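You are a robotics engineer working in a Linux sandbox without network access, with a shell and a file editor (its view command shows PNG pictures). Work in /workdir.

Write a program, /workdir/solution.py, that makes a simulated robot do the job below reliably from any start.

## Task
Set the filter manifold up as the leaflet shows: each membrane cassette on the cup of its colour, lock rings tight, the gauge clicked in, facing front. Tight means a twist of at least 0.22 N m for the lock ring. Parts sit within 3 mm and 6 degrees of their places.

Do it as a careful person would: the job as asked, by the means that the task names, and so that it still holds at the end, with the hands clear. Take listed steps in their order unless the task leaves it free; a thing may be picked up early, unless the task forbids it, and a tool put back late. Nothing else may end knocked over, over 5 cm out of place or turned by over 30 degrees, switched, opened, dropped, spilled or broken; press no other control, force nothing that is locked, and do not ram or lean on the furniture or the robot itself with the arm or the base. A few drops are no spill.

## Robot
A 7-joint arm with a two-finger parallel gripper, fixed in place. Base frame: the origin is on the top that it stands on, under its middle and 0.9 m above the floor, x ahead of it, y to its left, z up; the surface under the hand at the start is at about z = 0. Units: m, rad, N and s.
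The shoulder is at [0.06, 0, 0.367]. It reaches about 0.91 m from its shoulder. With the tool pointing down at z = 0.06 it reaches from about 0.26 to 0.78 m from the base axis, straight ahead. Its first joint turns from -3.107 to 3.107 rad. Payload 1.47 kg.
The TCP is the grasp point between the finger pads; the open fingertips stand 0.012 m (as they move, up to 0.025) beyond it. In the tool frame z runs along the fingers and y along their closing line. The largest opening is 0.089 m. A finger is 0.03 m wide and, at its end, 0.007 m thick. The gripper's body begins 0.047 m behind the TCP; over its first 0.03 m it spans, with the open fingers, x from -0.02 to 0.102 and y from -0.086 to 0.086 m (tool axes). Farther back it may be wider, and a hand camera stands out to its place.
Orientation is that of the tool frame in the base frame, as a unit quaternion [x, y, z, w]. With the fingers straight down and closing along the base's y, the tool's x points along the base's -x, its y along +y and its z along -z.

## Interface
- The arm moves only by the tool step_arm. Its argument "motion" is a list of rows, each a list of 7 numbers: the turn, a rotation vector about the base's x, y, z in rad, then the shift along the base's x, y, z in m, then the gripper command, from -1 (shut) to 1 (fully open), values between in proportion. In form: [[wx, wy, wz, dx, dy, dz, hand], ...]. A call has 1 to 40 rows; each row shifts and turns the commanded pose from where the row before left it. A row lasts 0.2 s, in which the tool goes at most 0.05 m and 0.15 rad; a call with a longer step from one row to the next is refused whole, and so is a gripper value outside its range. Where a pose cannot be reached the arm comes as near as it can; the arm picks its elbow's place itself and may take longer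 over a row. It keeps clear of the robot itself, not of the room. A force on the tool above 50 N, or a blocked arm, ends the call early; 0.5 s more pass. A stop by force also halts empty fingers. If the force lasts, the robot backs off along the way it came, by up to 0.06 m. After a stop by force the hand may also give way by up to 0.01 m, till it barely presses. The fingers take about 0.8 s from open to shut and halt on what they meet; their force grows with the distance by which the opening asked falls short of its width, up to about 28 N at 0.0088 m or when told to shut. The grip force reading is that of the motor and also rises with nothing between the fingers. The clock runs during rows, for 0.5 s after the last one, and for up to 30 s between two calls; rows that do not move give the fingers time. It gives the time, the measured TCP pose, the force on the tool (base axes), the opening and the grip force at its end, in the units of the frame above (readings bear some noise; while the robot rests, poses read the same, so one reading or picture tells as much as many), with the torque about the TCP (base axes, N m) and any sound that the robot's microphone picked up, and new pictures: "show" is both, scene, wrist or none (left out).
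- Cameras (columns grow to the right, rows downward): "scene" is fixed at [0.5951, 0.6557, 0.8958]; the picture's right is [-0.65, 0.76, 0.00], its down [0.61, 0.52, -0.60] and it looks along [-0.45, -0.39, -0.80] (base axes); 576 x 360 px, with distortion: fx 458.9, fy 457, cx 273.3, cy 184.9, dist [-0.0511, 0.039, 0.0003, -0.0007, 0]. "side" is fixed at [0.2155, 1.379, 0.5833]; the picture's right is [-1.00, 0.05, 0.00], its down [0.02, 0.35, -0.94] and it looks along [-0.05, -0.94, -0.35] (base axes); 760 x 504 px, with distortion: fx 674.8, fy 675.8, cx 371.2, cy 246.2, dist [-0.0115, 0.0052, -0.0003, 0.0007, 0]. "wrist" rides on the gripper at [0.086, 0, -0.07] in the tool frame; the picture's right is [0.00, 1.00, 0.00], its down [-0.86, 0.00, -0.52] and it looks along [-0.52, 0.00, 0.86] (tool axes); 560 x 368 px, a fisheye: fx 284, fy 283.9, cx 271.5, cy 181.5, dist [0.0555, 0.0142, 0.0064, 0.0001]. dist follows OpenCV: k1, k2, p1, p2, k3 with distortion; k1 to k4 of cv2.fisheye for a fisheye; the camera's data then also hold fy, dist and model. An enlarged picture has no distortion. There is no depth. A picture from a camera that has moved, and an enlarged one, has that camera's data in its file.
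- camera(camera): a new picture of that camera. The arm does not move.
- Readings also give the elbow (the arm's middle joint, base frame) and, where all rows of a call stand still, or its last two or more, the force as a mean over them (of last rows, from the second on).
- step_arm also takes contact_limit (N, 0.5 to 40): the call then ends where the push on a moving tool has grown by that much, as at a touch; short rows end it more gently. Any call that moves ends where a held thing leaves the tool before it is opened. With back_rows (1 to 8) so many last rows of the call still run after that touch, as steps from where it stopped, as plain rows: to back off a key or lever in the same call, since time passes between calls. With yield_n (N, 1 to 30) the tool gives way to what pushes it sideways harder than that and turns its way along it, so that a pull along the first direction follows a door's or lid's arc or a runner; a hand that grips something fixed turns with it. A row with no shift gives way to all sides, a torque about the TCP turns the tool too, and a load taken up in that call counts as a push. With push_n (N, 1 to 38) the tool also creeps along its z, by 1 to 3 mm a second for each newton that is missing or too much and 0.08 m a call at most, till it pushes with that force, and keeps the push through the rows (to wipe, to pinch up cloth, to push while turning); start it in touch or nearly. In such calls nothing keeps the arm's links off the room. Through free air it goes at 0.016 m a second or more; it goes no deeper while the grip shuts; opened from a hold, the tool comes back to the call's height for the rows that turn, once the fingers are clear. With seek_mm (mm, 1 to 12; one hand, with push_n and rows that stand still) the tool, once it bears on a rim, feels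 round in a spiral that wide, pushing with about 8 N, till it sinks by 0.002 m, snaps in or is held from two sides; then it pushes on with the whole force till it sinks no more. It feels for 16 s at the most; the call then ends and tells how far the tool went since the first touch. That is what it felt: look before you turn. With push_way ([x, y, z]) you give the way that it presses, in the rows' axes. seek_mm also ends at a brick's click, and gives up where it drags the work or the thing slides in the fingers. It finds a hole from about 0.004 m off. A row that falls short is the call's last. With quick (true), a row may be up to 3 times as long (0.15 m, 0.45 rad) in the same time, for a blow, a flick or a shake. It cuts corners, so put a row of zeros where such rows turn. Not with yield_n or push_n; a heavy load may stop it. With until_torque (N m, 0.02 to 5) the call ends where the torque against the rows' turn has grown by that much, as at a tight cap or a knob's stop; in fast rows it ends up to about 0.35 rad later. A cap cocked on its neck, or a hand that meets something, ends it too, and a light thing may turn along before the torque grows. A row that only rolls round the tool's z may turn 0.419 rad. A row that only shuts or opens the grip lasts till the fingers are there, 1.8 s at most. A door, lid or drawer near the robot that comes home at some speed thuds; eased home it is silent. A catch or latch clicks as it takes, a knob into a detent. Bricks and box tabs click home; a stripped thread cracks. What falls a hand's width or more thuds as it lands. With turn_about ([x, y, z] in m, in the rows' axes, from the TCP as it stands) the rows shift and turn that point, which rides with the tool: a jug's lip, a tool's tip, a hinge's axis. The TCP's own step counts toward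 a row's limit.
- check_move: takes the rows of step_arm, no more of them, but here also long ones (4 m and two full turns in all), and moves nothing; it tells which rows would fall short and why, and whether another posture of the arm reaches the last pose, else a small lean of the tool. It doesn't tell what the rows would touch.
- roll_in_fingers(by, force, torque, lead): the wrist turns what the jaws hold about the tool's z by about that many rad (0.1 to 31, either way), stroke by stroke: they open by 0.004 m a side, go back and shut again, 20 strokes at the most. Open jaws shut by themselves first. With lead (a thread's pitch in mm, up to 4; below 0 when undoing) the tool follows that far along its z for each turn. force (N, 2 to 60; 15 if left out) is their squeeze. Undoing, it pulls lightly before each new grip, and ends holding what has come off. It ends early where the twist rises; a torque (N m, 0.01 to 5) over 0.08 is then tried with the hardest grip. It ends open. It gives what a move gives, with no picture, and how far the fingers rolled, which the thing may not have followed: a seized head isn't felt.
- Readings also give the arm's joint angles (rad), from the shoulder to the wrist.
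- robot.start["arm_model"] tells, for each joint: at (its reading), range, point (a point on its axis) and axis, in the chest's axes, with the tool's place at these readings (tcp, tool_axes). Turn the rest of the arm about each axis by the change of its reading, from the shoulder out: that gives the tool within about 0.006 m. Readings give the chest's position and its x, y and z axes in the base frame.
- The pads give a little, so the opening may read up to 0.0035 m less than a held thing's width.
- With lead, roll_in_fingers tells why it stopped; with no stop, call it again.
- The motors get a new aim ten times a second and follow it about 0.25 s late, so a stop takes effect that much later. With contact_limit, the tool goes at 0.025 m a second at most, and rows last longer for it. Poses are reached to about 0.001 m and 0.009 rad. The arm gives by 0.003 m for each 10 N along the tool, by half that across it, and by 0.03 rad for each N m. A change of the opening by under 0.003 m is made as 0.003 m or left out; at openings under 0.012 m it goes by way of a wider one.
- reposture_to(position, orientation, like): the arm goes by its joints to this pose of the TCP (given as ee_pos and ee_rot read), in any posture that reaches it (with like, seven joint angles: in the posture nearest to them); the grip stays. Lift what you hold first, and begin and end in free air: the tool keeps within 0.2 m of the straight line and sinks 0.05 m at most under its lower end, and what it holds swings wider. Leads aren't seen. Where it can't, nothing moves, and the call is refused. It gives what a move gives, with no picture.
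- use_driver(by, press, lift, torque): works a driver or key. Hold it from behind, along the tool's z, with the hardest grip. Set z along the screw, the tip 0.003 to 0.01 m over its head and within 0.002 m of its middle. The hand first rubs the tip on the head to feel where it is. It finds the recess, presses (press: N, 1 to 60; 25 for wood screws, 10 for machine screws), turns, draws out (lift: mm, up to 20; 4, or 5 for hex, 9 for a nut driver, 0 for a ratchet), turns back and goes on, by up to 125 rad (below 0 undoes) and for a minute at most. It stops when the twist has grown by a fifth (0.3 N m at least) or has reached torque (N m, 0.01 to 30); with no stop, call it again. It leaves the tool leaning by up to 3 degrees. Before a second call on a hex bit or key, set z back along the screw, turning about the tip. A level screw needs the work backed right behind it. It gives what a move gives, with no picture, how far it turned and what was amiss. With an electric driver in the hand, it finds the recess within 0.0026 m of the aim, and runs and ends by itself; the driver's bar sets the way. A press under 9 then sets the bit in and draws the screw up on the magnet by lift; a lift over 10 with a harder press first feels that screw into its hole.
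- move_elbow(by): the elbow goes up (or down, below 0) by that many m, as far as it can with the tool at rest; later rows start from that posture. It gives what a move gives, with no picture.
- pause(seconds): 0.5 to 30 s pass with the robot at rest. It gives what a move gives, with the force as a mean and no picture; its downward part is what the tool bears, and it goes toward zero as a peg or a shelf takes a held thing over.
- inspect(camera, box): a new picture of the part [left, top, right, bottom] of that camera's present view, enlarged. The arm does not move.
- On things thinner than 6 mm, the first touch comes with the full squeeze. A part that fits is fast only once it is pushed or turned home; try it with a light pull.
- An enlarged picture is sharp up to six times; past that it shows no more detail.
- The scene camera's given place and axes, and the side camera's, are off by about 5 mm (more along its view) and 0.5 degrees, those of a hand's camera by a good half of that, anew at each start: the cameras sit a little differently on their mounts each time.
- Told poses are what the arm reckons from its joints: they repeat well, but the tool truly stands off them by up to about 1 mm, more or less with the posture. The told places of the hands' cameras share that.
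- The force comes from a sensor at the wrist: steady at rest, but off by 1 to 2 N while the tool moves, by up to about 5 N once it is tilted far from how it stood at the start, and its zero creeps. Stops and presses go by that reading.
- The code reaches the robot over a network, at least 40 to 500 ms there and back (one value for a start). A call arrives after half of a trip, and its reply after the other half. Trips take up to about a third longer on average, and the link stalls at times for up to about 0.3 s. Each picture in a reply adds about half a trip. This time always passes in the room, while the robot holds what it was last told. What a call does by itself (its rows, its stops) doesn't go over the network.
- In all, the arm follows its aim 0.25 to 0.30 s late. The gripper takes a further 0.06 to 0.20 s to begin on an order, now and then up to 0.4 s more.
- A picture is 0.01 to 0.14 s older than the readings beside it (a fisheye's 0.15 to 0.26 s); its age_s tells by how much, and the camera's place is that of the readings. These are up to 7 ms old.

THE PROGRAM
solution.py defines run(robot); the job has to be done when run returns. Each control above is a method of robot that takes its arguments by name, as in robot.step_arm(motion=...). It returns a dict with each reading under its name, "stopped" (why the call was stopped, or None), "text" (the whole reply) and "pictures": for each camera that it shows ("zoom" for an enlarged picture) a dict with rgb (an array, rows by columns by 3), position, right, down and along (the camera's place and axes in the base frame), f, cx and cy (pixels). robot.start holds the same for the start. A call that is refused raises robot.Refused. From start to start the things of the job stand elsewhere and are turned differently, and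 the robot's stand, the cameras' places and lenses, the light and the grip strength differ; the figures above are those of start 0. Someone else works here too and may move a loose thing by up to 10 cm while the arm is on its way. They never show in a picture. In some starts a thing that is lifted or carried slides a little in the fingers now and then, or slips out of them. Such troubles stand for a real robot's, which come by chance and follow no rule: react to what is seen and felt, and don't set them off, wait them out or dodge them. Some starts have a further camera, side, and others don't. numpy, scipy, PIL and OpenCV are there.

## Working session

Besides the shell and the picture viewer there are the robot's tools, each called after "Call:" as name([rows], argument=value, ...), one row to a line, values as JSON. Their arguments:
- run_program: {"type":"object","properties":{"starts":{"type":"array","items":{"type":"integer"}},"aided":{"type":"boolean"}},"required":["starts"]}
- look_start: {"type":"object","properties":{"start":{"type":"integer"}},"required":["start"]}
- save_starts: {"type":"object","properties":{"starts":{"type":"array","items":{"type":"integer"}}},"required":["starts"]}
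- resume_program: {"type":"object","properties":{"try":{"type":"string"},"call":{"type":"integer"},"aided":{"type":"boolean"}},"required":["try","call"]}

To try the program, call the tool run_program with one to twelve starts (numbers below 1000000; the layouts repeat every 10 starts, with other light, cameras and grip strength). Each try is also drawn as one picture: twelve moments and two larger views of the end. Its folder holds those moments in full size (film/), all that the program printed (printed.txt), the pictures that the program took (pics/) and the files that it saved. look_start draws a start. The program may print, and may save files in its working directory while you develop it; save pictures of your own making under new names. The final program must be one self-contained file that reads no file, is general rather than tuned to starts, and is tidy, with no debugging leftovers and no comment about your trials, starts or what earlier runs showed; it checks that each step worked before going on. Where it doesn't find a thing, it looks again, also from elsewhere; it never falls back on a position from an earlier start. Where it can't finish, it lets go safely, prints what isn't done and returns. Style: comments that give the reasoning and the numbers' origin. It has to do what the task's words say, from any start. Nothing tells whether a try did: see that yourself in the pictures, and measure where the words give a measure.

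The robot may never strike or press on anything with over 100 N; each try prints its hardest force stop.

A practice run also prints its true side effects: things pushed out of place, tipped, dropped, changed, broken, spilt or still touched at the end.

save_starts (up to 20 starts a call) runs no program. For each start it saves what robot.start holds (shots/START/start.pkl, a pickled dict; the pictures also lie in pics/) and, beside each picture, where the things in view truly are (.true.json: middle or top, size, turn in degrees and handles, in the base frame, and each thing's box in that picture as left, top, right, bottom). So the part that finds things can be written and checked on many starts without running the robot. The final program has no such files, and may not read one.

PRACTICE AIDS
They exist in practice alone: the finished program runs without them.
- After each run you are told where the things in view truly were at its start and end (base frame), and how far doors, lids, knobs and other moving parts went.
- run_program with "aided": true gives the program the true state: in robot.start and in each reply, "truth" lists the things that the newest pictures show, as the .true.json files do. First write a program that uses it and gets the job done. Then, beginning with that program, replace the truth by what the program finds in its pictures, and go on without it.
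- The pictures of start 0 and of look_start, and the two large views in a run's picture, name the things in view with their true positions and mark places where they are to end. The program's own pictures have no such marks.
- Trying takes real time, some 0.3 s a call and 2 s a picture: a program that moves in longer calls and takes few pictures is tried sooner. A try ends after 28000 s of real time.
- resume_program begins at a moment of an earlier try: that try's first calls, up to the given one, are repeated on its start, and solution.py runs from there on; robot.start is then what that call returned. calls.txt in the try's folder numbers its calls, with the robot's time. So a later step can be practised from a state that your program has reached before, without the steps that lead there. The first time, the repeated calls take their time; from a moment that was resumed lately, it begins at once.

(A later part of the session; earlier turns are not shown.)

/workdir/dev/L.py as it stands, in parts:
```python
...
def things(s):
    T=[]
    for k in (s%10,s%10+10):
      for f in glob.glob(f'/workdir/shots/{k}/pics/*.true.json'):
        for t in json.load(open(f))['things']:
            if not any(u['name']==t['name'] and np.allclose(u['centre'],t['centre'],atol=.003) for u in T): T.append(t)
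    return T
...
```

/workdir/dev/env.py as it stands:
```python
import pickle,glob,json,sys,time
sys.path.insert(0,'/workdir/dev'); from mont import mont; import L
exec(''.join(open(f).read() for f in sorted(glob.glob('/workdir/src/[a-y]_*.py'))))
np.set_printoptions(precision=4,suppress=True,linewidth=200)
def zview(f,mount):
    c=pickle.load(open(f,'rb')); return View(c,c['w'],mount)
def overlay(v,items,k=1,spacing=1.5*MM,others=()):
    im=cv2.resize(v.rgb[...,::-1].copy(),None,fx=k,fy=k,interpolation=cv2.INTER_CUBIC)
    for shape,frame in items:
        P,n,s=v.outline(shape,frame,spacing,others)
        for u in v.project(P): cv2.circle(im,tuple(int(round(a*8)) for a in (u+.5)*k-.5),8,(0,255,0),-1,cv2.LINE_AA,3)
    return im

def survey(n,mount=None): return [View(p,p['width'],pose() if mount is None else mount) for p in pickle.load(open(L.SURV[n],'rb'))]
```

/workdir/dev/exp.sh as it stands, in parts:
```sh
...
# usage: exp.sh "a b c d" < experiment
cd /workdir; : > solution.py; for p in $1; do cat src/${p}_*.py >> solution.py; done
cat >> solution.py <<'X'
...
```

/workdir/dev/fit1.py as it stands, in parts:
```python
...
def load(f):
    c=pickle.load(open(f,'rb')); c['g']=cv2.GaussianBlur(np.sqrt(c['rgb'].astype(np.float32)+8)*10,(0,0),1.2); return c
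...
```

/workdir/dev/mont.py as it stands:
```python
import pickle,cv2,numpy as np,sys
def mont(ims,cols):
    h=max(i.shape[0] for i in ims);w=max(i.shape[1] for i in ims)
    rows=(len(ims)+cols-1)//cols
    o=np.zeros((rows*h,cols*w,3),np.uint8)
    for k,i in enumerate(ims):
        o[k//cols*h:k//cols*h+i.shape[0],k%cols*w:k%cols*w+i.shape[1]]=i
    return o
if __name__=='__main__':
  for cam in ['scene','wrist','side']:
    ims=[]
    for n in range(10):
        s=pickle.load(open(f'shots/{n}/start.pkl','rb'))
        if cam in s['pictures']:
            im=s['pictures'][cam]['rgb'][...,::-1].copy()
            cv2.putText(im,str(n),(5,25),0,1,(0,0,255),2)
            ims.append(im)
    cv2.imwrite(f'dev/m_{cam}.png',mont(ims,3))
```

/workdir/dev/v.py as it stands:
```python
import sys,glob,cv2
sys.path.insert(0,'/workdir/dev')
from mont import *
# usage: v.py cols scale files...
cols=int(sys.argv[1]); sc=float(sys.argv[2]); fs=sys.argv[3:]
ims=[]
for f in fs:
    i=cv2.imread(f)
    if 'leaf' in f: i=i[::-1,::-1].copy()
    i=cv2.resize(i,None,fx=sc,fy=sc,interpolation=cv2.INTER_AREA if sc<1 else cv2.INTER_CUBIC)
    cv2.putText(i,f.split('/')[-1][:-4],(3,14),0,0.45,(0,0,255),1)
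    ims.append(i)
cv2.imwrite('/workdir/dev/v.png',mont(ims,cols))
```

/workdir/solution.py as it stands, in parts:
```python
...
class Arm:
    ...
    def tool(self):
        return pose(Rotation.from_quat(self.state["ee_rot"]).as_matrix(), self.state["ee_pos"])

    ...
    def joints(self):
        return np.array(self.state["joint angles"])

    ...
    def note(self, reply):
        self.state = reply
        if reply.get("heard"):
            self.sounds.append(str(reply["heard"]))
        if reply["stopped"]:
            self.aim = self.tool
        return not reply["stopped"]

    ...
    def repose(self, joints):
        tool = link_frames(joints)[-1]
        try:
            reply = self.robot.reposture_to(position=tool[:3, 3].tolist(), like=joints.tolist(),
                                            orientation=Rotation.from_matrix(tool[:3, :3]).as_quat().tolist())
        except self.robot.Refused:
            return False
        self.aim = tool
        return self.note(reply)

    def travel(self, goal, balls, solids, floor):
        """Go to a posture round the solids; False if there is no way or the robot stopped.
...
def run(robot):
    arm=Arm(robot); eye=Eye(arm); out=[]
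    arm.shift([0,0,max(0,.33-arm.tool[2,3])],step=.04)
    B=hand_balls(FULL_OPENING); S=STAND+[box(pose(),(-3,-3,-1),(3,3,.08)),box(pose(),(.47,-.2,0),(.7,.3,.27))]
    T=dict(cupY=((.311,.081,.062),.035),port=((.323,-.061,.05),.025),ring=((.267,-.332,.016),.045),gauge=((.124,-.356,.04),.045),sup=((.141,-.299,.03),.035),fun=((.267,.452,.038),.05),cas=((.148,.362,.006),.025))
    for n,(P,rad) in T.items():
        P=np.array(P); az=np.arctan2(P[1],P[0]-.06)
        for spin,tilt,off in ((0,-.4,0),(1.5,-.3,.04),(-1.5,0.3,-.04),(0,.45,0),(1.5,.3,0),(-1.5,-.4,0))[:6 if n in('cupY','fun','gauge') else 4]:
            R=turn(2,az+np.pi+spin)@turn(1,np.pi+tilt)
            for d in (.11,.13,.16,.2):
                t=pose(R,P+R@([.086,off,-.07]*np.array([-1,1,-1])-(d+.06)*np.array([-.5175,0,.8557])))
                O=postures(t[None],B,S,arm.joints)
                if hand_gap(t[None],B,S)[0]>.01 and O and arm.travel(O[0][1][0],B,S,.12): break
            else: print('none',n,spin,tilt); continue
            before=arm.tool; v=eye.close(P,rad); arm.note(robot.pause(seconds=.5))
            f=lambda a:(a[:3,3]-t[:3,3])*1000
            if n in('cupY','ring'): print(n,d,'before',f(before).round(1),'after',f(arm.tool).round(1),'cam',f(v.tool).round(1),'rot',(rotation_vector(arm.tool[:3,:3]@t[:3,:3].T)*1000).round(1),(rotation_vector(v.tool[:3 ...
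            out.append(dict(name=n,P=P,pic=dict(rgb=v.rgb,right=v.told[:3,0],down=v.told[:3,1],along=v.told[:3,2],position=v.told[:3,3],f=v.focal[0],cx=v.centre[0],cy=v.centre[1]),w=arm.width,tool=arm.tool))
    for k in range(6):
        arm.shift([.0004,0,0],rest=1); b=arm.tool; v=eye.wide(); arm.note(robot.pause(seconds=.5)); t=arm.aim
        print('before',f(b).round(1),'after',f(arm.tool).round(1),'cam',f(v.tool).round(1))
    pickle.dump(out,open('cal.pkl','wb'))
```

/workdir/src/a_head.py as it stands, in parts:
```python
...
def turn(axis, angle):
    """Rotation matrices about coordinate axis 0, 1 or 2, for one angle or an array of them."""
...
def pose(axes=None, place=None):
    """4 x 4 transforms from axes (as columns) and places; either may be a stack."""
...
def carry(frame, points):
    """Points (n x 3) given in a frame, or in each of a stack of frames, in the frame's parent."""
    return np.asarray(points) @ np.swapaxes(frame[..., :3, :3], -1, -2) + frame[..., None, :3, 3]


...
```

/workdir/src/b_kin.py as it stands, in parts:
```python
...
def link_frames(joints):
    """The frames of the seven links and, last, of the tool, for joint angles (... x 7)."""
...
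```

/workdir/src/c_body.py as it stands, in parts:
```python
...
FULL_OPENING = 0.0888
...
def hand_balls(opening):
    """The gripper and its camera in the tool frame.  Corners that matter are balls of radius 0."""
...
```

View /workdir/dev/m_scene.png

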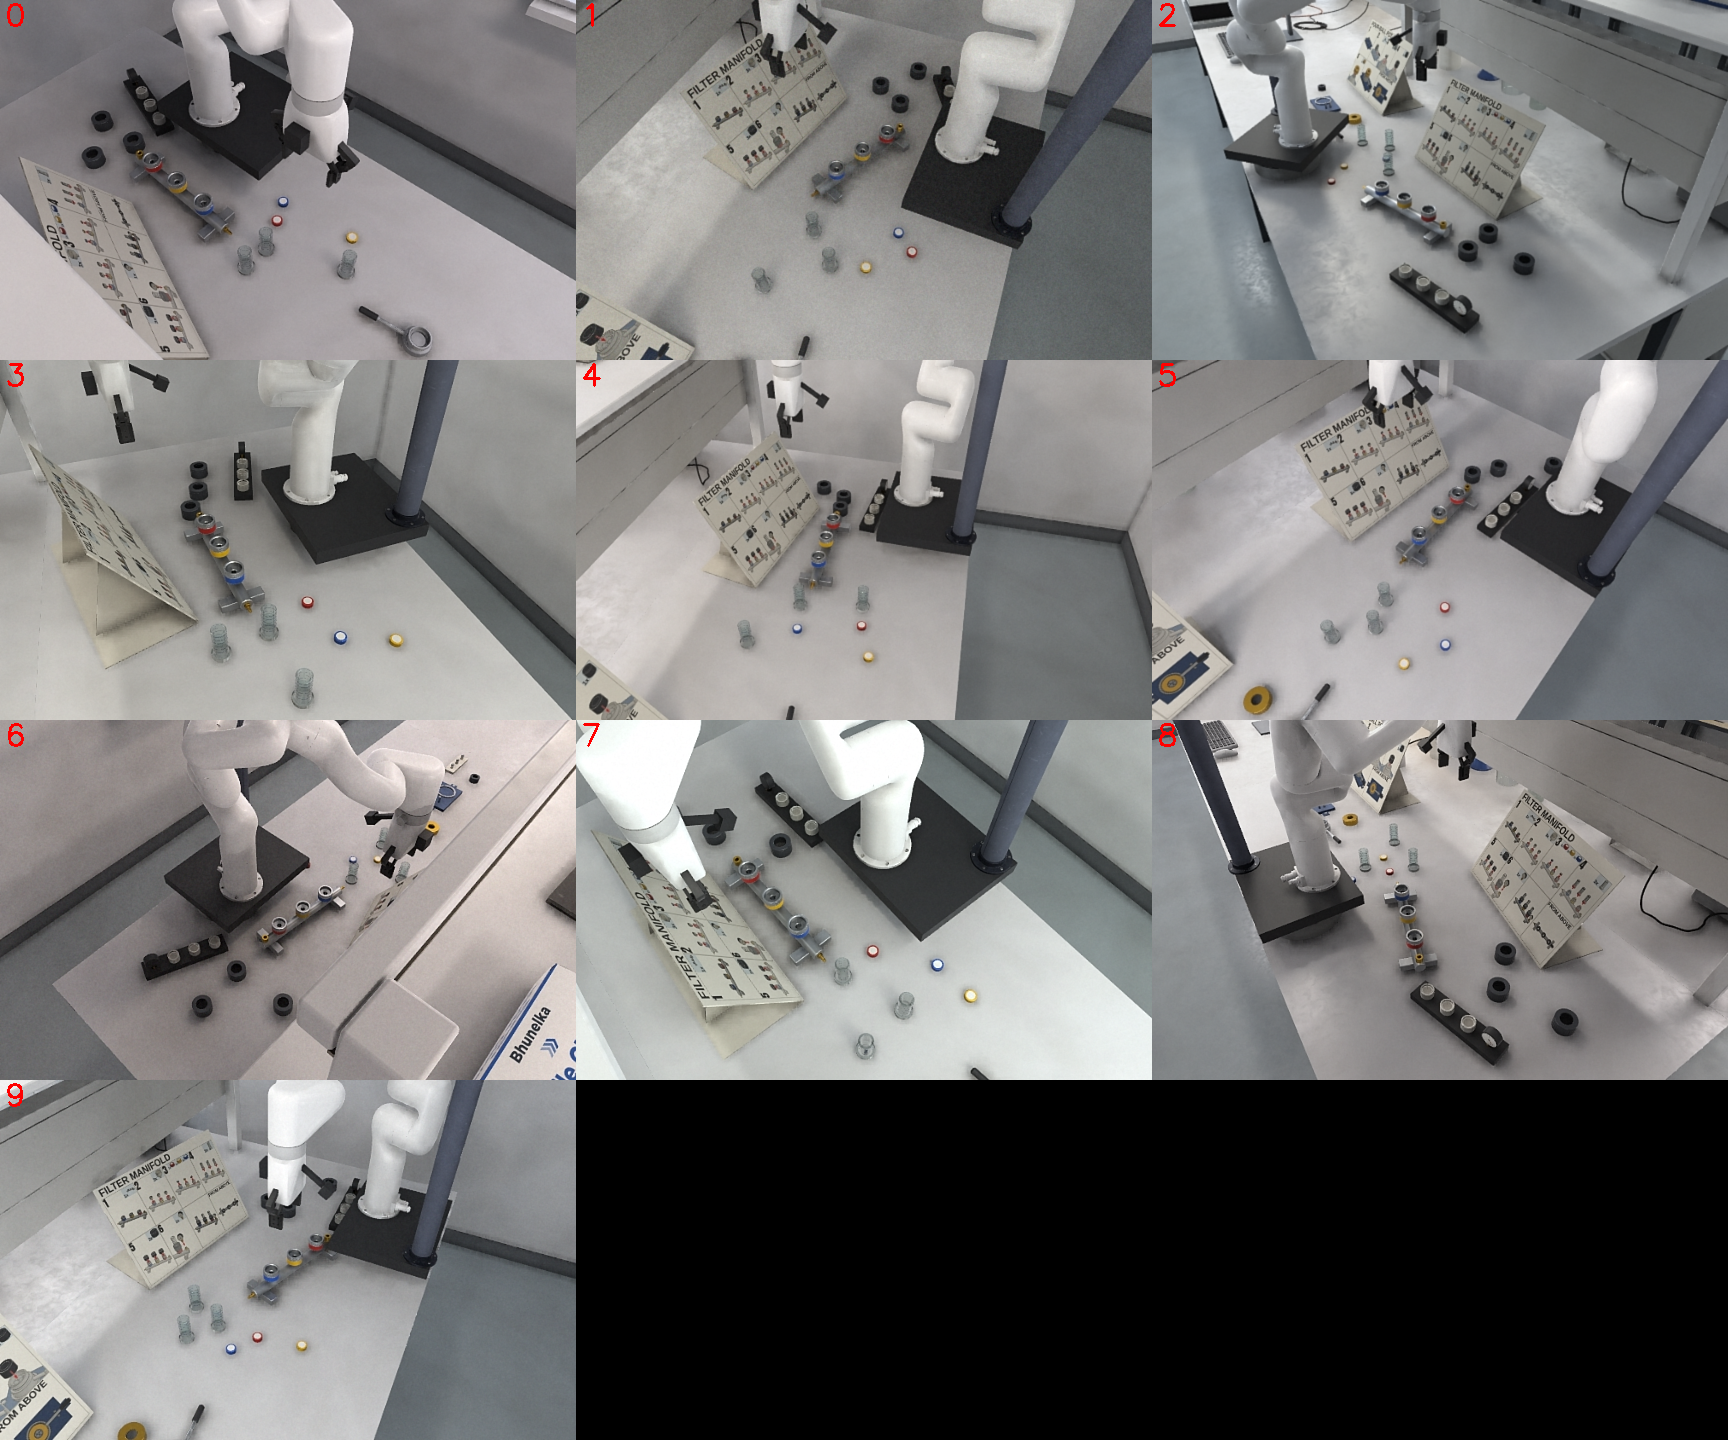

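```bash
cd /workdir && python3 - <<'E'
s=open('runs/023_start3/solution.py').read()
s=s.replace('''        self.aim = tool
        return self.note(reply)''','''        self.aim = tool
        q=np.array(reply['joint angles'])
        if reply['stopped'] or np.abs(q-joints).max()>.25: print('T',reply['time_s'],'from',self.joints.round(2),'want',joints.round(2),'got',q.round(2),reply['stopped'],reply['ee_pos'],reply['wrist_force'],tool[:3,3].round(3))
        return self.note(reply)''')
s=s.replace("if n in('cupY','ring'): print","if 0: print").replace("for k in range(6):","for k in range(0):").replace("print('none',n,spin,tilt); ","")
open('solution.py','w').write(s)
E
```

```text
(no output)
```

Call:
run_program(starts=[3])

```text
start 3: the program ran to its end; ended at 194 s after 125 calls; force stops 3, the hardest at 50 N; side effects: none; picture: runs/024_start3/film.png
truly, at the start (base frame, m): filter manifold middle [0.309, 0.091, 0.038], turned -85.0 degrees; filter support middle [0.175, -0.184, 0.023], turned -106.0 degrees; blue membrane cassette middle [0.148, 0.362, 0.006], turned -110.0 degrees; filter funnel middle [0.273, 0.3, 0.038], turned -94.0 degrees; filter support middle [0.158, -0.241, 0.023], turned -106.0 degrees; yellow membrane cassette middle [0.051, 0.405, 0.006], turned -100.0 degrees; filter funnel middle [0.373, 0.315, 0.038], turned -105.0 degrees; filter support middle [0.141, -0.299, 0.023], turned -106.0 degrees; red membrane cassette middle [0.171, 0.256, 0.006], turned -65.0 degrees; filter funnel middle [0.267, 0.452, 0.038], turned -69.0 degrees; lock ring middle [0.333, -0.139, 0.016], turned -94.0 degrees; lock ring middle [0.294, -0.222, 0.016], turned -102.0 degrees; lock ring middle [0.267, -0.332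, 0.016], turned -61.0 degrees; vacuum gauge middle [0.124, -0.356, 0.04], turned -106.0 degrees; filter manifold leaflet middle [0.541, 0.046, 0.133], turned -76.0 degrees; stem holder middle [0.149, -0.27, 0.01], turned -106.0 degrees
truly, at the end (base frame, m): filter manifold middle [0.309, 0.091, 0.038], turned -85.0 degrees; filter support middle [0.175, -0.184, 0.023], turned -106.0 degrees; blue membrane cassette middle [0.148, 0.362, 0.006], turned -110.0 degrees; filter funnel middle [0.273, 0.3, 0.038], turned -94.0 degrees; filter support middle [0.158, -0.241, 0.023], turned -106.0 degrees; yellow membrane cassette middle [0.051, 0.405, 0.006], turned -100.0 degrees; filter funnel middle [0.373, 0.315, 0.038], turned -105.0 degrees; filter support middle [0.141, -0.299, 0.023], turned -106.0 degrees; red membrane cassette middle [0.171, 0.256, 0.006], turned -65.0 degrees; filter funnel middle [0.267, 0.452, 0.038], turned -69.0 degrees; lock ring middle [0.333, -0.139, 0.016], turned -94.0 degrees; lock ring middle [0.294, -0.222, 0.016], turned -102.0 degrees; lock ring middle [0.267, -0.332, 0.016], turned -61.0 degrees; vacuum gauge middle [0.124, -0.356, 0.04], turned -106.0 degrees; ball pot middle [0.207, 0.632, 0.018], turned -82.0 degrees; lock nut middle [0.31, 0.68, 0.011], turned -90.0 degrees
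45] [-1.6, -0.5, 0.6] [ 0.652 -0.012  0.351]
T 136.1 from [ 0.2   0.29 -0.18  1.8  -0.93  1.06  0.8 ] want [ 0.21  0.22 -0.17  1.54 -0.84  1.29  0.54] got [ 0.2   0.25 -0.17  1.75 -0.85  1.22  0.61] the force on the tool passed its limit at 50 N (the readings are from after the stop); the commanded pose is now the measured one [0.6164, -0.1327, 0.3835] [0.4, 0.3, 0.2] [ 0.643 -0.129  0.495]
T 138.2 from [ 0.2   0.25 -0.17  1.75 -0.85  1.22  0.61] want [ 0.21  0.22 -0.16  1.43 -0.79  1.48  0.36] got [ 0.21  0.23 -0.17  1.8  -0.88  1.24  0.6 ] the arm was blocked (hand on something outside); the commanded pose is now the measured one [0.6027, -0.139, 0.3792] [0.1, 0.3, -0.1] [ 0.617 -0.133  0.524]
T 139.5 from [ 0.21  0.23 -0.17  1.8  -0.88  1.24  0.6 ] want [ 0.23  0.26 -0.17  1.2  -0.82  1.64  0.19] got [ 0.21  0.24 -0.17  1.77 -0.87  1.26  0.57] the arm was blocked; the commanded pose is now the measured one [0.6046, -0.1411, 0.3891] [-0.5, 0.4, 0.5] [ 0.603 -0.139  0.6  ]
T 140.8 from [ 0.21  0.24 -0.17  1.77 -0.87  1.26  0.57] want [ 0.22  0.21 -0.17  1.44 -0.83  1.51  0.32] got [ 0.21  0.23 -0.17  1.77 -0.86  1.33  0.5 ] the arm was blocked (hand on something outside); the commanded pose is now the measured one [0.5906, -0.1445, 0.3901] [0.1, 0.2, -0.2] [ 0.605 -0.141  0.529]
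T 142.0 from [ 0.21  0.23 -0.17  1.77 -0.86  1.33  0.5 ] want [ 0.23  0.29 -0.17  1.11 -0.83  1.74  0.07] got [ 0.21  0.24 -0.17  1.76 -0.86  1.34  0.49] the arm was blocked; the commanded pose is now the measured one [0.5893, -0.1459, 0.3908] [-0.4, 0.1, 0.3] [ 0.591 -0.144  0.61 ]
T 143.2 from [ 0.21  0.24 -0.17  1.76 -0.86  1.34  0.49] want [ 0.23  0.3  -0.17  1.11 -0.83  1.75  0.06] got [ 0.21  0.24 -0.17  1.75 -0.86  1.35  0.48] the arm was blocked; the commanded pose is now the measured one [0.589, -0.147, 0.3917] [-0.3, -0.5, -0.1] [ 0.589 -0.145  0.611]
T 144.6 from [ 0.21  0.24 -0.17  1.75 -0.86  1.35  0.48] want [ 1.33  0.23 -0.03  1.76 -0.31  1.2   1.78] got [ 0.24  0.24 -0.14  1.75 -0.83  1.35  0.55] the arm was blocked; the commanded pose is now the measured one [0.5967, -0.1059, 0.3853] [-0.4, 0.3, -0.2] [0.262 0.497 0.331]
T 146.0 from [ 0.24  0.24 -0.14  1.75 -0.83  1.35  0.55] want [ 1.31  0.22 -0.02  1.72 -0.31  1.24  1.76] got [ 0.32  0.24 -0.08  1.75 -0.79  1.34  0.68] the force on the tool passed its limit at 50 N (the readings are from after the stop); the commanded pose is now the measured one [0.6018, -0.0282, 0.3768] [-1.3, -0.6, -1.2] [0.266 0.495 0.35 ]
```

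```bash
cd /workdir && cat runs/024_start3/printed.txt | cut -c1-330 | head -20; python3 dev/v.py 2 1 runs/024_start3/film/0[89]*.png runs/023_start3/film/08*.png shots/3/pics/*side.png 2>&1 | tail -2; ls runs/024_start3/film shots/3/pics
```

```text
T 134.7 from [-0.52  0.06 -0.19  2.27 -1.54  0.58  1.32] want [ 0.36  0.36 -0.15  1.67 -0.77  1.2   0.66] got [ 0.2   0.29 -0.18  1.8  -0.93  1.06  0.8 ] the force on the tool passed its limit at 50 N (the readings are from after the stop); the commanded pose is now the measured one [0.6433, -0.1288, 0.3545] [-1.6, -0.5, 0.6] [ 
T 136.1 from [ 0.2   0.29 -0.18  1.8  -0.93  1.06  0.8 ] want [ 0.21  0.22 -0.17  1.54 -0.84  1.29  0.54] got [ 0.2   0.25 -0.17  1.75 -0.85  1.22  0.61] the force on the tool passed its limit at 50 N (the readings are from after the stop); the commanded pose is now the measured one [0.6164, -0.1327, 0.3835] [0.4, 0.3, 0.2] [ 0.
T 138.2 from [ 0.2   0.25 -0.17  1.75 -0.85  1.22  0.61] want [ 0.21  0.22 -0.16  1.43 -0.79  1.48  0.36] got [ 0.21  0.23 -0.17  1.8  -0.88  1.24  0.6 ] the arm was blocked (hand on something outside); the commanded pose is now the measured one [0.6027, -0.139, 0.3792] [0.1, 0.3, -0.1] [ 0.617 -0.133  0.524]
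T 139.5 from [ 0.21  0.23 -0.17  1.8  -0.88  1.24  0.6 ] want [ 0.23  0.26 -0.17  1.2  -0.82  1.64  0.19] got [ 0.21  0.24 -0.17  1.77 -0.87  1.26  0.57] the arm was blocked; the commanded pose is now the measured one [0.6046, -0.1411, 0.3891] [-0.5, 0.4, 0.5] [ 0.603 -0.139  0.6  ]
T 140.8 from [ 0.21  0.24 -0.17  1.77 -0.87  1.26  0.57] want [ 0.22  0.21 -0.17  1.44 -0.83  1.51  0.32] got [ 0.21  0.23 -0.17  1.77 -0.86  1.33  0.5 ] the arm was blocked (hand on something outside); the commanded pose is now the measured one [0.5906, -0.1445, 0.3901] [0.1, 0.2, -0.2] [ 0.605 -0.141  0.529]
T 142.0 from [ 0.21  0.23 -0.17  1.77 -0.86  1.33  0.5 ] want [ 0.23  0.29 -0.17  1.11 -0.83  1.74  0.07] got [ 0.21  0.24 -0.17  1.76 -0.86  1.34  0.49] the arm was blocked; the commanded pose is now the measured one [0.5893, -0.1459, 0.3908] [-0.4, 0.1, 0.3] [ 0.591 -0.144  0.61 ]
T 143.2 from [ 0.21  0.24 -0.17  1.76 -0.86  1.34  0.49] want [ 0.23  0.3  -0.17  1.11 -0.83  1.75  0.06] got [ 0.21  0.24 -0.17  1.75 -0.86  1.35  0.48] the arm was blocked; the commanded pose is now the measured one [0.589, -0.147, 0.3917] [-0.3, -0.5, -0.1] [ 0.589 -0.145  0.611]
T 144.6 from [ 0.21  0.24 -0.17  1.75 -0.86  1.35  0.48] want [ 1.33  0.23 -0.03  1.76 -0.31  1.2   1.78] got [ 0.24  0.24 -0.14  1.75 -0.83  1.35  0.55] the arm was blocked; the commanded pose is now the measured one [0.5967, -0.1059, 0.3853] [-0.4, 0.3, -0.2] [0.262 0.497 0.331]
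T 146.0 from [ 0.24  0.24 -0.14  1.75 -0.83  1.35  0.55] want [ 1.31  0.22 -0.02  1.72 -0.31  1.24  1.76] got [ 0.32  0.24 -0.08  1.75 -0.79  1.34  0.68] the force on the tool passed its limit at 50 N (the readings are from after the stop); the commanded pose is now the measured one [0.6018, -0.0282, 0.3768] [-1.3, -0.6, -1.2] [
runs/024_start3/film:
00_0s.png
01_12s.png
02_31s.png
03_46s.png
04_65s.png
05_78s.png
06_101s.png
07_113s.png
08_135s.png
09_151s.png
10_179s.png
11_194s.png

shots/3/pics:
000_scene.json
000_scene.png
000_scene.true.json
000_side.json
000_side.png
000_side.true.json
000_wrist.json
000_wrist.png
000_wrist.true.json
```

View /workdir/dev/m_side.png

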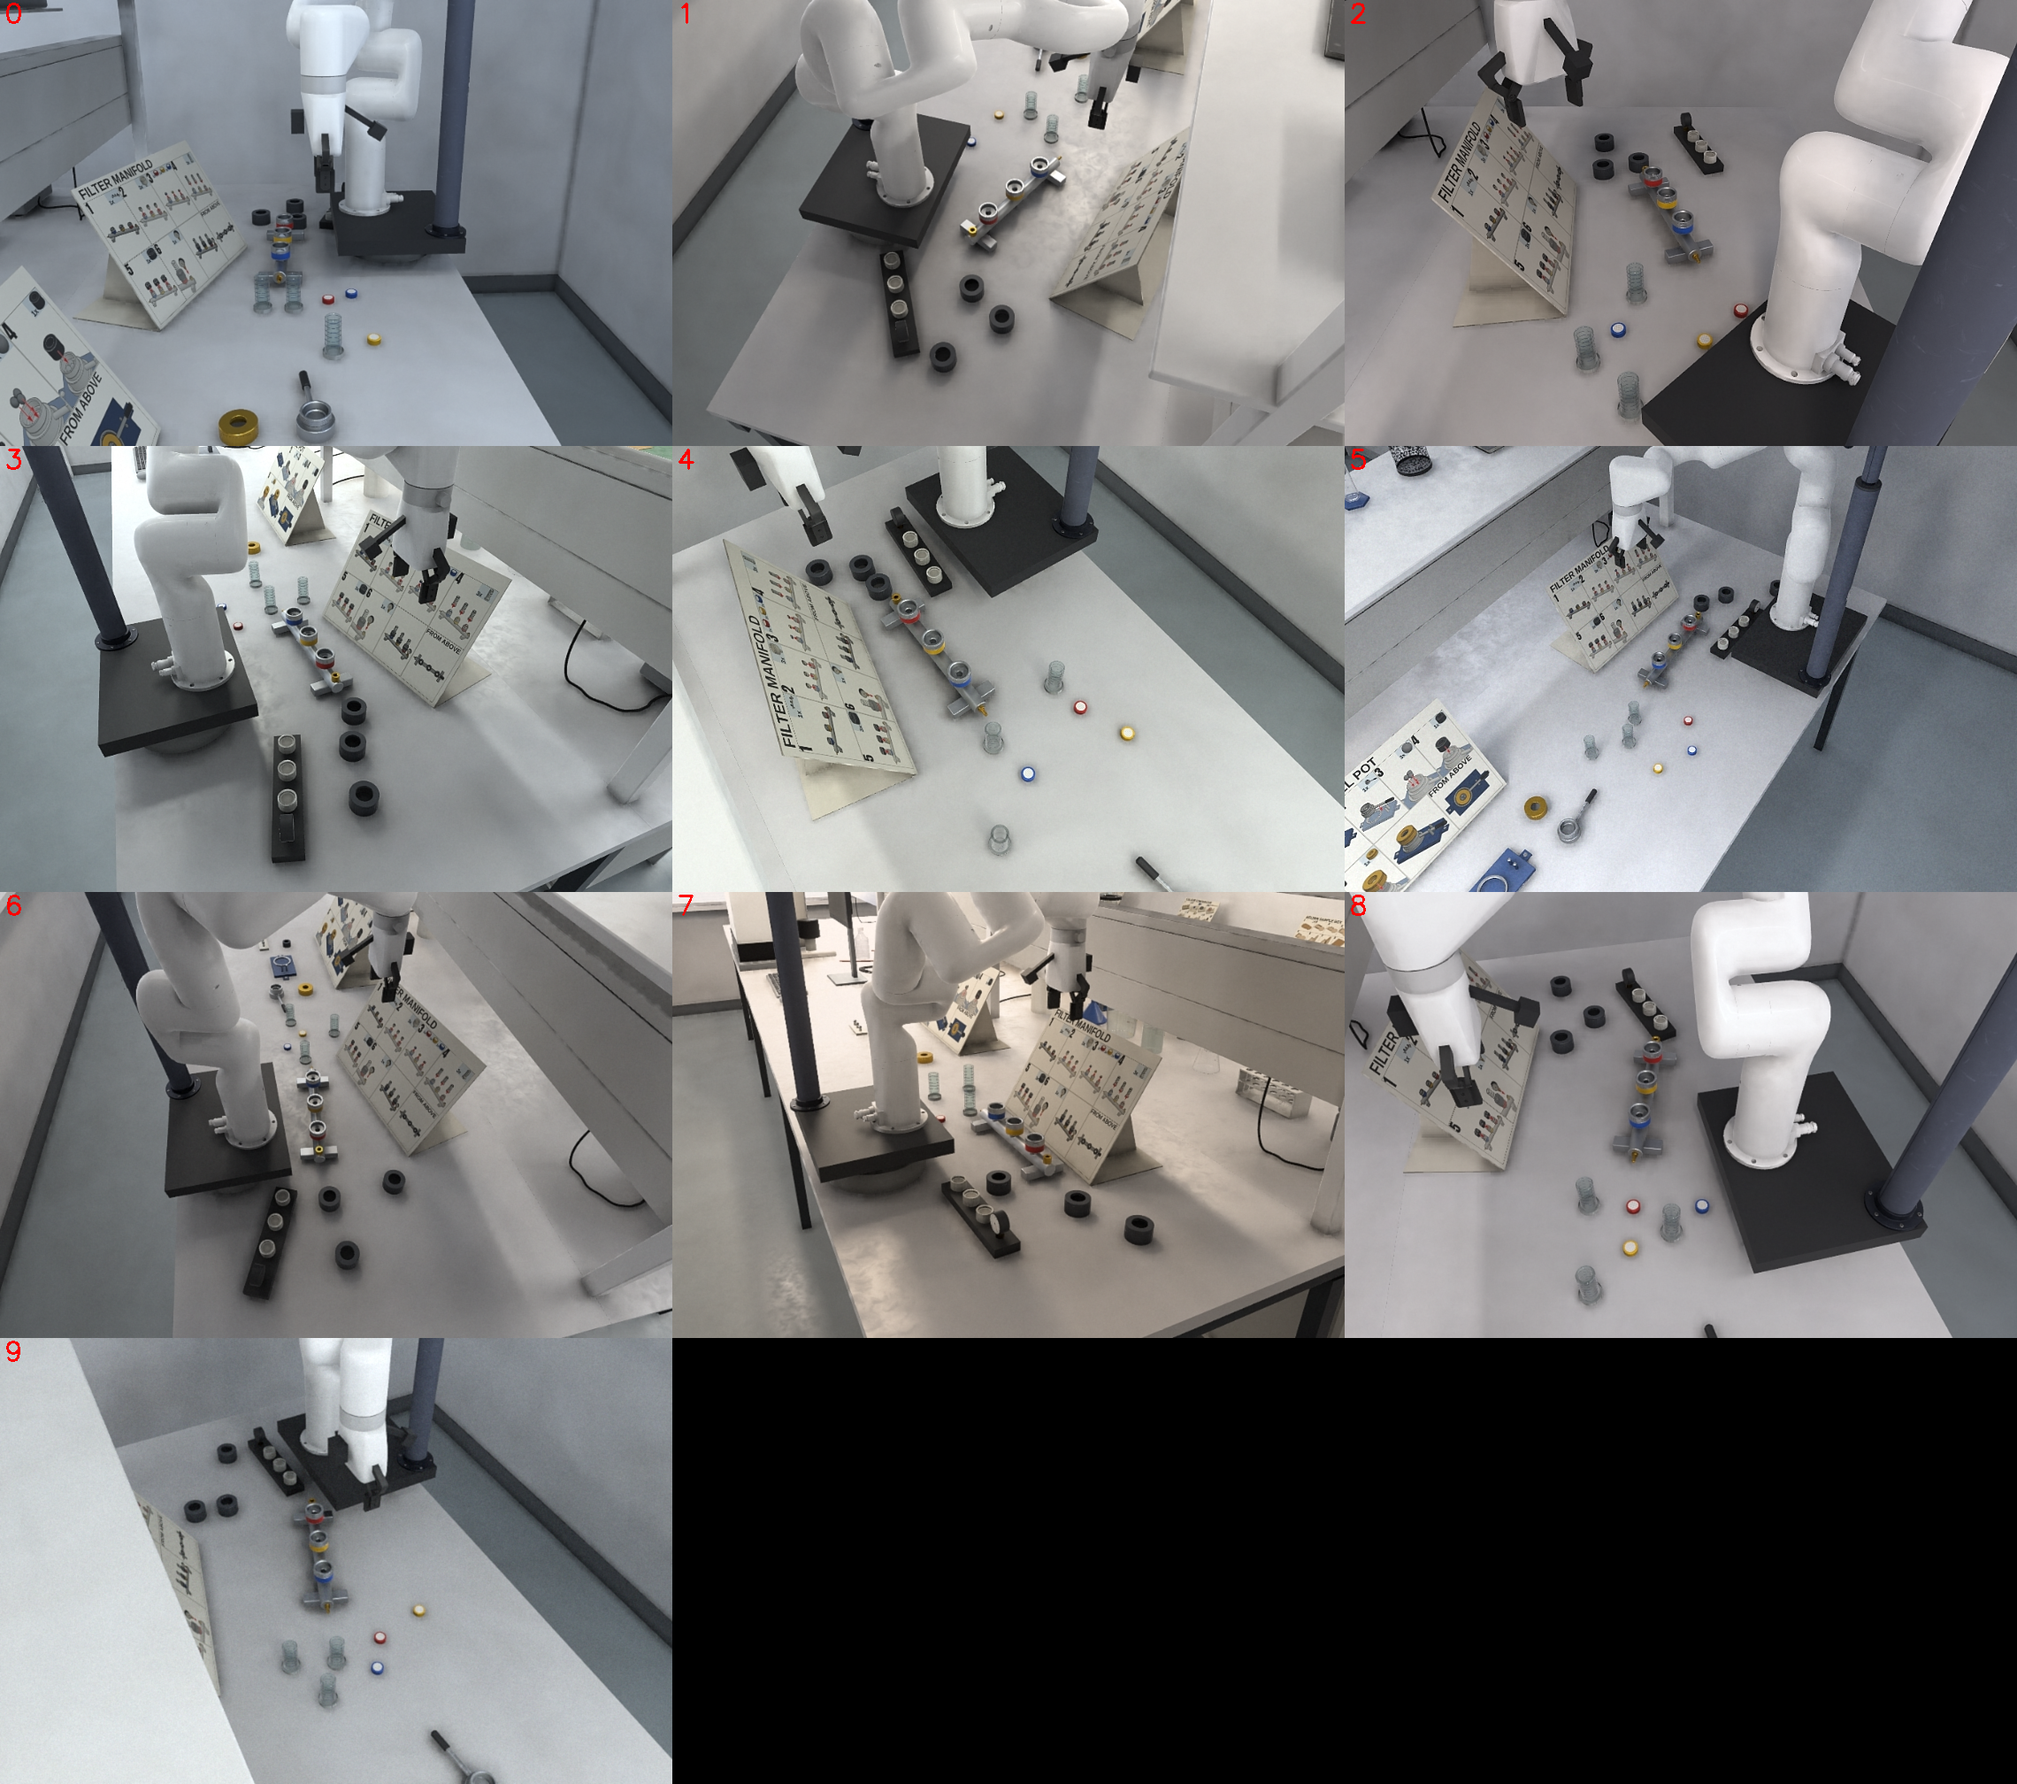

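```bash
cd /workdir && cat > dev/t.py <<'E'
exec(open('/workdir/dev/env.py').read())
B=hand_balls(FULL_OPENING)
for q in ([0.2,0.29,-0.18,1.8,-0.93,1.06,0.8],[0.2,0.25,-0.17,1.75,-0.85,1.22,0.61],[0.21,0.24,-0.17,1.76,-0.86,1.34,0.49],[0.32,0.24,-0.08,1.75,-0.79,1.34,0.68]):
    t=link_frames(np.array(q))[-1]; P=carry(t,B[:,:3]); i=np.argmax(P[:,0]+B[:,3]); print(t[:3,3],P[i],B[i])
for n in range(10):
    T=L.things(n); m=[t for t in T if t['name']=='filter manifold'][0]
    F=pose(turn(2,np.radians(m['yaw'])),[*m['centre'][:2],0]); I=np.linalg.inv(F)
    print(n,'man',m['centre'][:2],m['yaw'],'J1 in man',carry(I,[[.06,0,0]])[0][:2].round(2))
    s=''
    for t in T:
        if t['name'] in('filter manifold',): continue
        p=carry(I,[t['centre']])[0]
        if 'leaflet' in t['name'] or 'holder' in t['name']: s+=f"{t['name'][-16:]}({p[0]:.2f},{p[1]:.2f},{t['yaw']-m['yaw']:.0f}) "
        elif 'support' not in t['name']: s+=f"{t['name'].split()[-1][:3]}({p[0]:.2f},{p[1]:.2f}) "
    print('   ',s)
E
python3 dev/t.py
```

```text
[ 0.6432 -0.1277  0.3548] [ 0.7325 -0.0692  0.4447] [ 0.11  -0.013 -0.085  0.   ]
[ 0.6176 -0.1343  0.3858] [ 0.7197 -0.0768  0.4618] [ 0.11  -0.013 -0.085  0.   ]
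[ 0.5894 -0.1446  0.3891] [ 0.7018 -0.0829  0.4444] [ 0.11  -0.013 -0.085  0.   ]
[ 0.6031 -0.0287  0.3775] [0.7041 0.0312 0.4531] [ 0.11  -0.013 -0.085  0.   ]
0 man [0.26, 0.082] -92.0 J1 in man [ 0.09 -0.2 ]
    cas(-0.18,-0.15) fun(-0.24,-0.04) cas(-0.36,-0.18) fun(-0.24,0.03) cas(-0.21,-0.10) fun(-0.40,-0.11) rin(0.22,-0.03) rin(0.26,0.08) rin(0.35,-0.01) gau(0.41,-0.17) pot(-0.55,-0.07) nut(-0.60,0.03) manifold leaflet(-0.09,0.24,-16) 
1 man [0.291, 0.098] -115.0 J1 in man [ 0.19 -0.17]
    cas(-0.07,-0.21) fun(-0.22,-0.07) cas(-0.19,-0.23) fun(-0.24,-0.17) cas(-0.08,-0.27) fun(-0.39,-0.11) rin(0.24,0.09) rin(0.26,0.18) rin(0.39,0.15) gau(0.42,0.06) manifold leaflet(-0.08,0.27,13) 
2 man [0.472, -0.157] -24.0 J1 in man [-0.44 -0.02]
    cas(-0.25,0.18) fun(-0.19,0.13) cas(-0.32,0.06) fun(-0.29,0.24) cas(-0.29,-0.03) fun(-0.39,0.21) rin(0.24,0.08) rin(0.24,-0.01) rin(0.38,0.05) gau(0.36,-0.18) manifold leaflet(0.04,0.30,-14) 
3 man [0.309, 0.091] -85.0 J1 in man [ 0.07 -0.26]
    cas(-0.28,-0.14) fun(-0.21,-0.02) cas(-0.34,-0.23) fun(-0.22,0.08) cas(-0.18,-0.12) fun(-0.36,-0.01) rin(0.23,0.00) rin(0.31,-0.04) rin(0.42,-0.08) gau(0.43,-0.22) manifold leaflet(0.07,0.23,9) stem holder(0.35,-0.19,-21) 
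4 man [0.286, 0.244] -88.0 J1 in man [ 0.24 -0.23]
    cas(-0.29,0.00) fun(-0.18,-0.15) cas(-0.34,-0.19) fun(-0.21,0.02) cas(-0.25,-0.16) fun(-0.36,0.11) rin(0.23,0.01) rin(0.30,0.01) rin(0.34,0.09) gau(0.35,-0.12) manifold leaflet(0.05,0.21,-11) 
5 man [0.313, 0.26] -87.0 J1 in man [ 0.25 -0.27]
    cas(-0.27,-0.22) fun(-0.26,-0.03) cas(-0.36,-0.17) fun(-0.33,-0.06) cas(-0.19,-0.16) fun(-0.41,0.01) rin(0.24,0.03) rin(0.31,-0.02) rin(0.43,-0.15) gau(0.28,-0.14) manifold leaflet(0.04,0.24,-6) 
6 man [0.232, 0.087] -97.0 J1 in man [ 0.11 -0.16]
    cas(-0.29,-0.07) fun(-0.22,-0.02) cas(-0.35,-0.02) fun(-0.34,0.09) cas(-0.15,-0.15) fun(-0.41,-0.06) rin(0.24,0.17) rin(0.27,0.01) rin(0.40,0.04) gau(0.43,-0.14) manifold leaflet(-0.07,0.24,21) 
7 man [0.312, -0.05] -87.0 J1 in man [-0.06 -0.25]
    cas(-0.32,-0.17) fun(-0.21,-0.01) cas(-0.41,-0.18) fun(-0.34,-0.05) cas(-0.21,-0.09) fun(-0.35,0.06) rin(0.14,-0.11) rin(0.28,-0.01) rin(0.40,0.04) gau(0.31,-0.20) manifold leaflet(0.02,0.17,-3) nut(-0.63,0.03) pot(-0.59,-0.07) 
8 man [0.224, -0.21] -109.0 J1 in man [-0.15 -0.22]
    cas(-0.23,-0.13) fun(-0.25,0.07) cas(-0.33,-0.02) fun(-0.29,-0.09) cas(-0.25,-0.01) fun(-0.41,0.03) rin(0.16,0.22) rin(0.26,0.17) rin(0.37,0.28) gau(0.39,0.10) manifold leaflet(-0.00,0.36,7) stem holder(0.31,0.05,34) 
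9 man [0.216, 0.286] -109.0 J1 in man [ 0.32 -0.05]
    cas(-0.30,-0.08) fun(-0.27,0.09) cas(-0.17,-0.19) fun(-0.35,0.03) cas(-0.23,-0.10) fun(-0.27,-0.00) rin(0.20,0.21) rin(0.19,0.28) rin(0.41,0.20) gau(0.44,0.11) 
```

```bash
cd /workdir && python3 - <<'E'
import pickle,cv2,numpy as np,sys
sys.path.insert(0,'dev'); import L
ims=[]
for n in (3,2,9,6):
    S=pickle.load(open(L.SURV[n],'rb'))
    ims.append(np.hstack([S[i]['rgb'][...,::-1] for i in (6,7,8)]))
cv2.imwrite('dev/v.png',np.vstack(ims))
E
```

```text
(no output)
```

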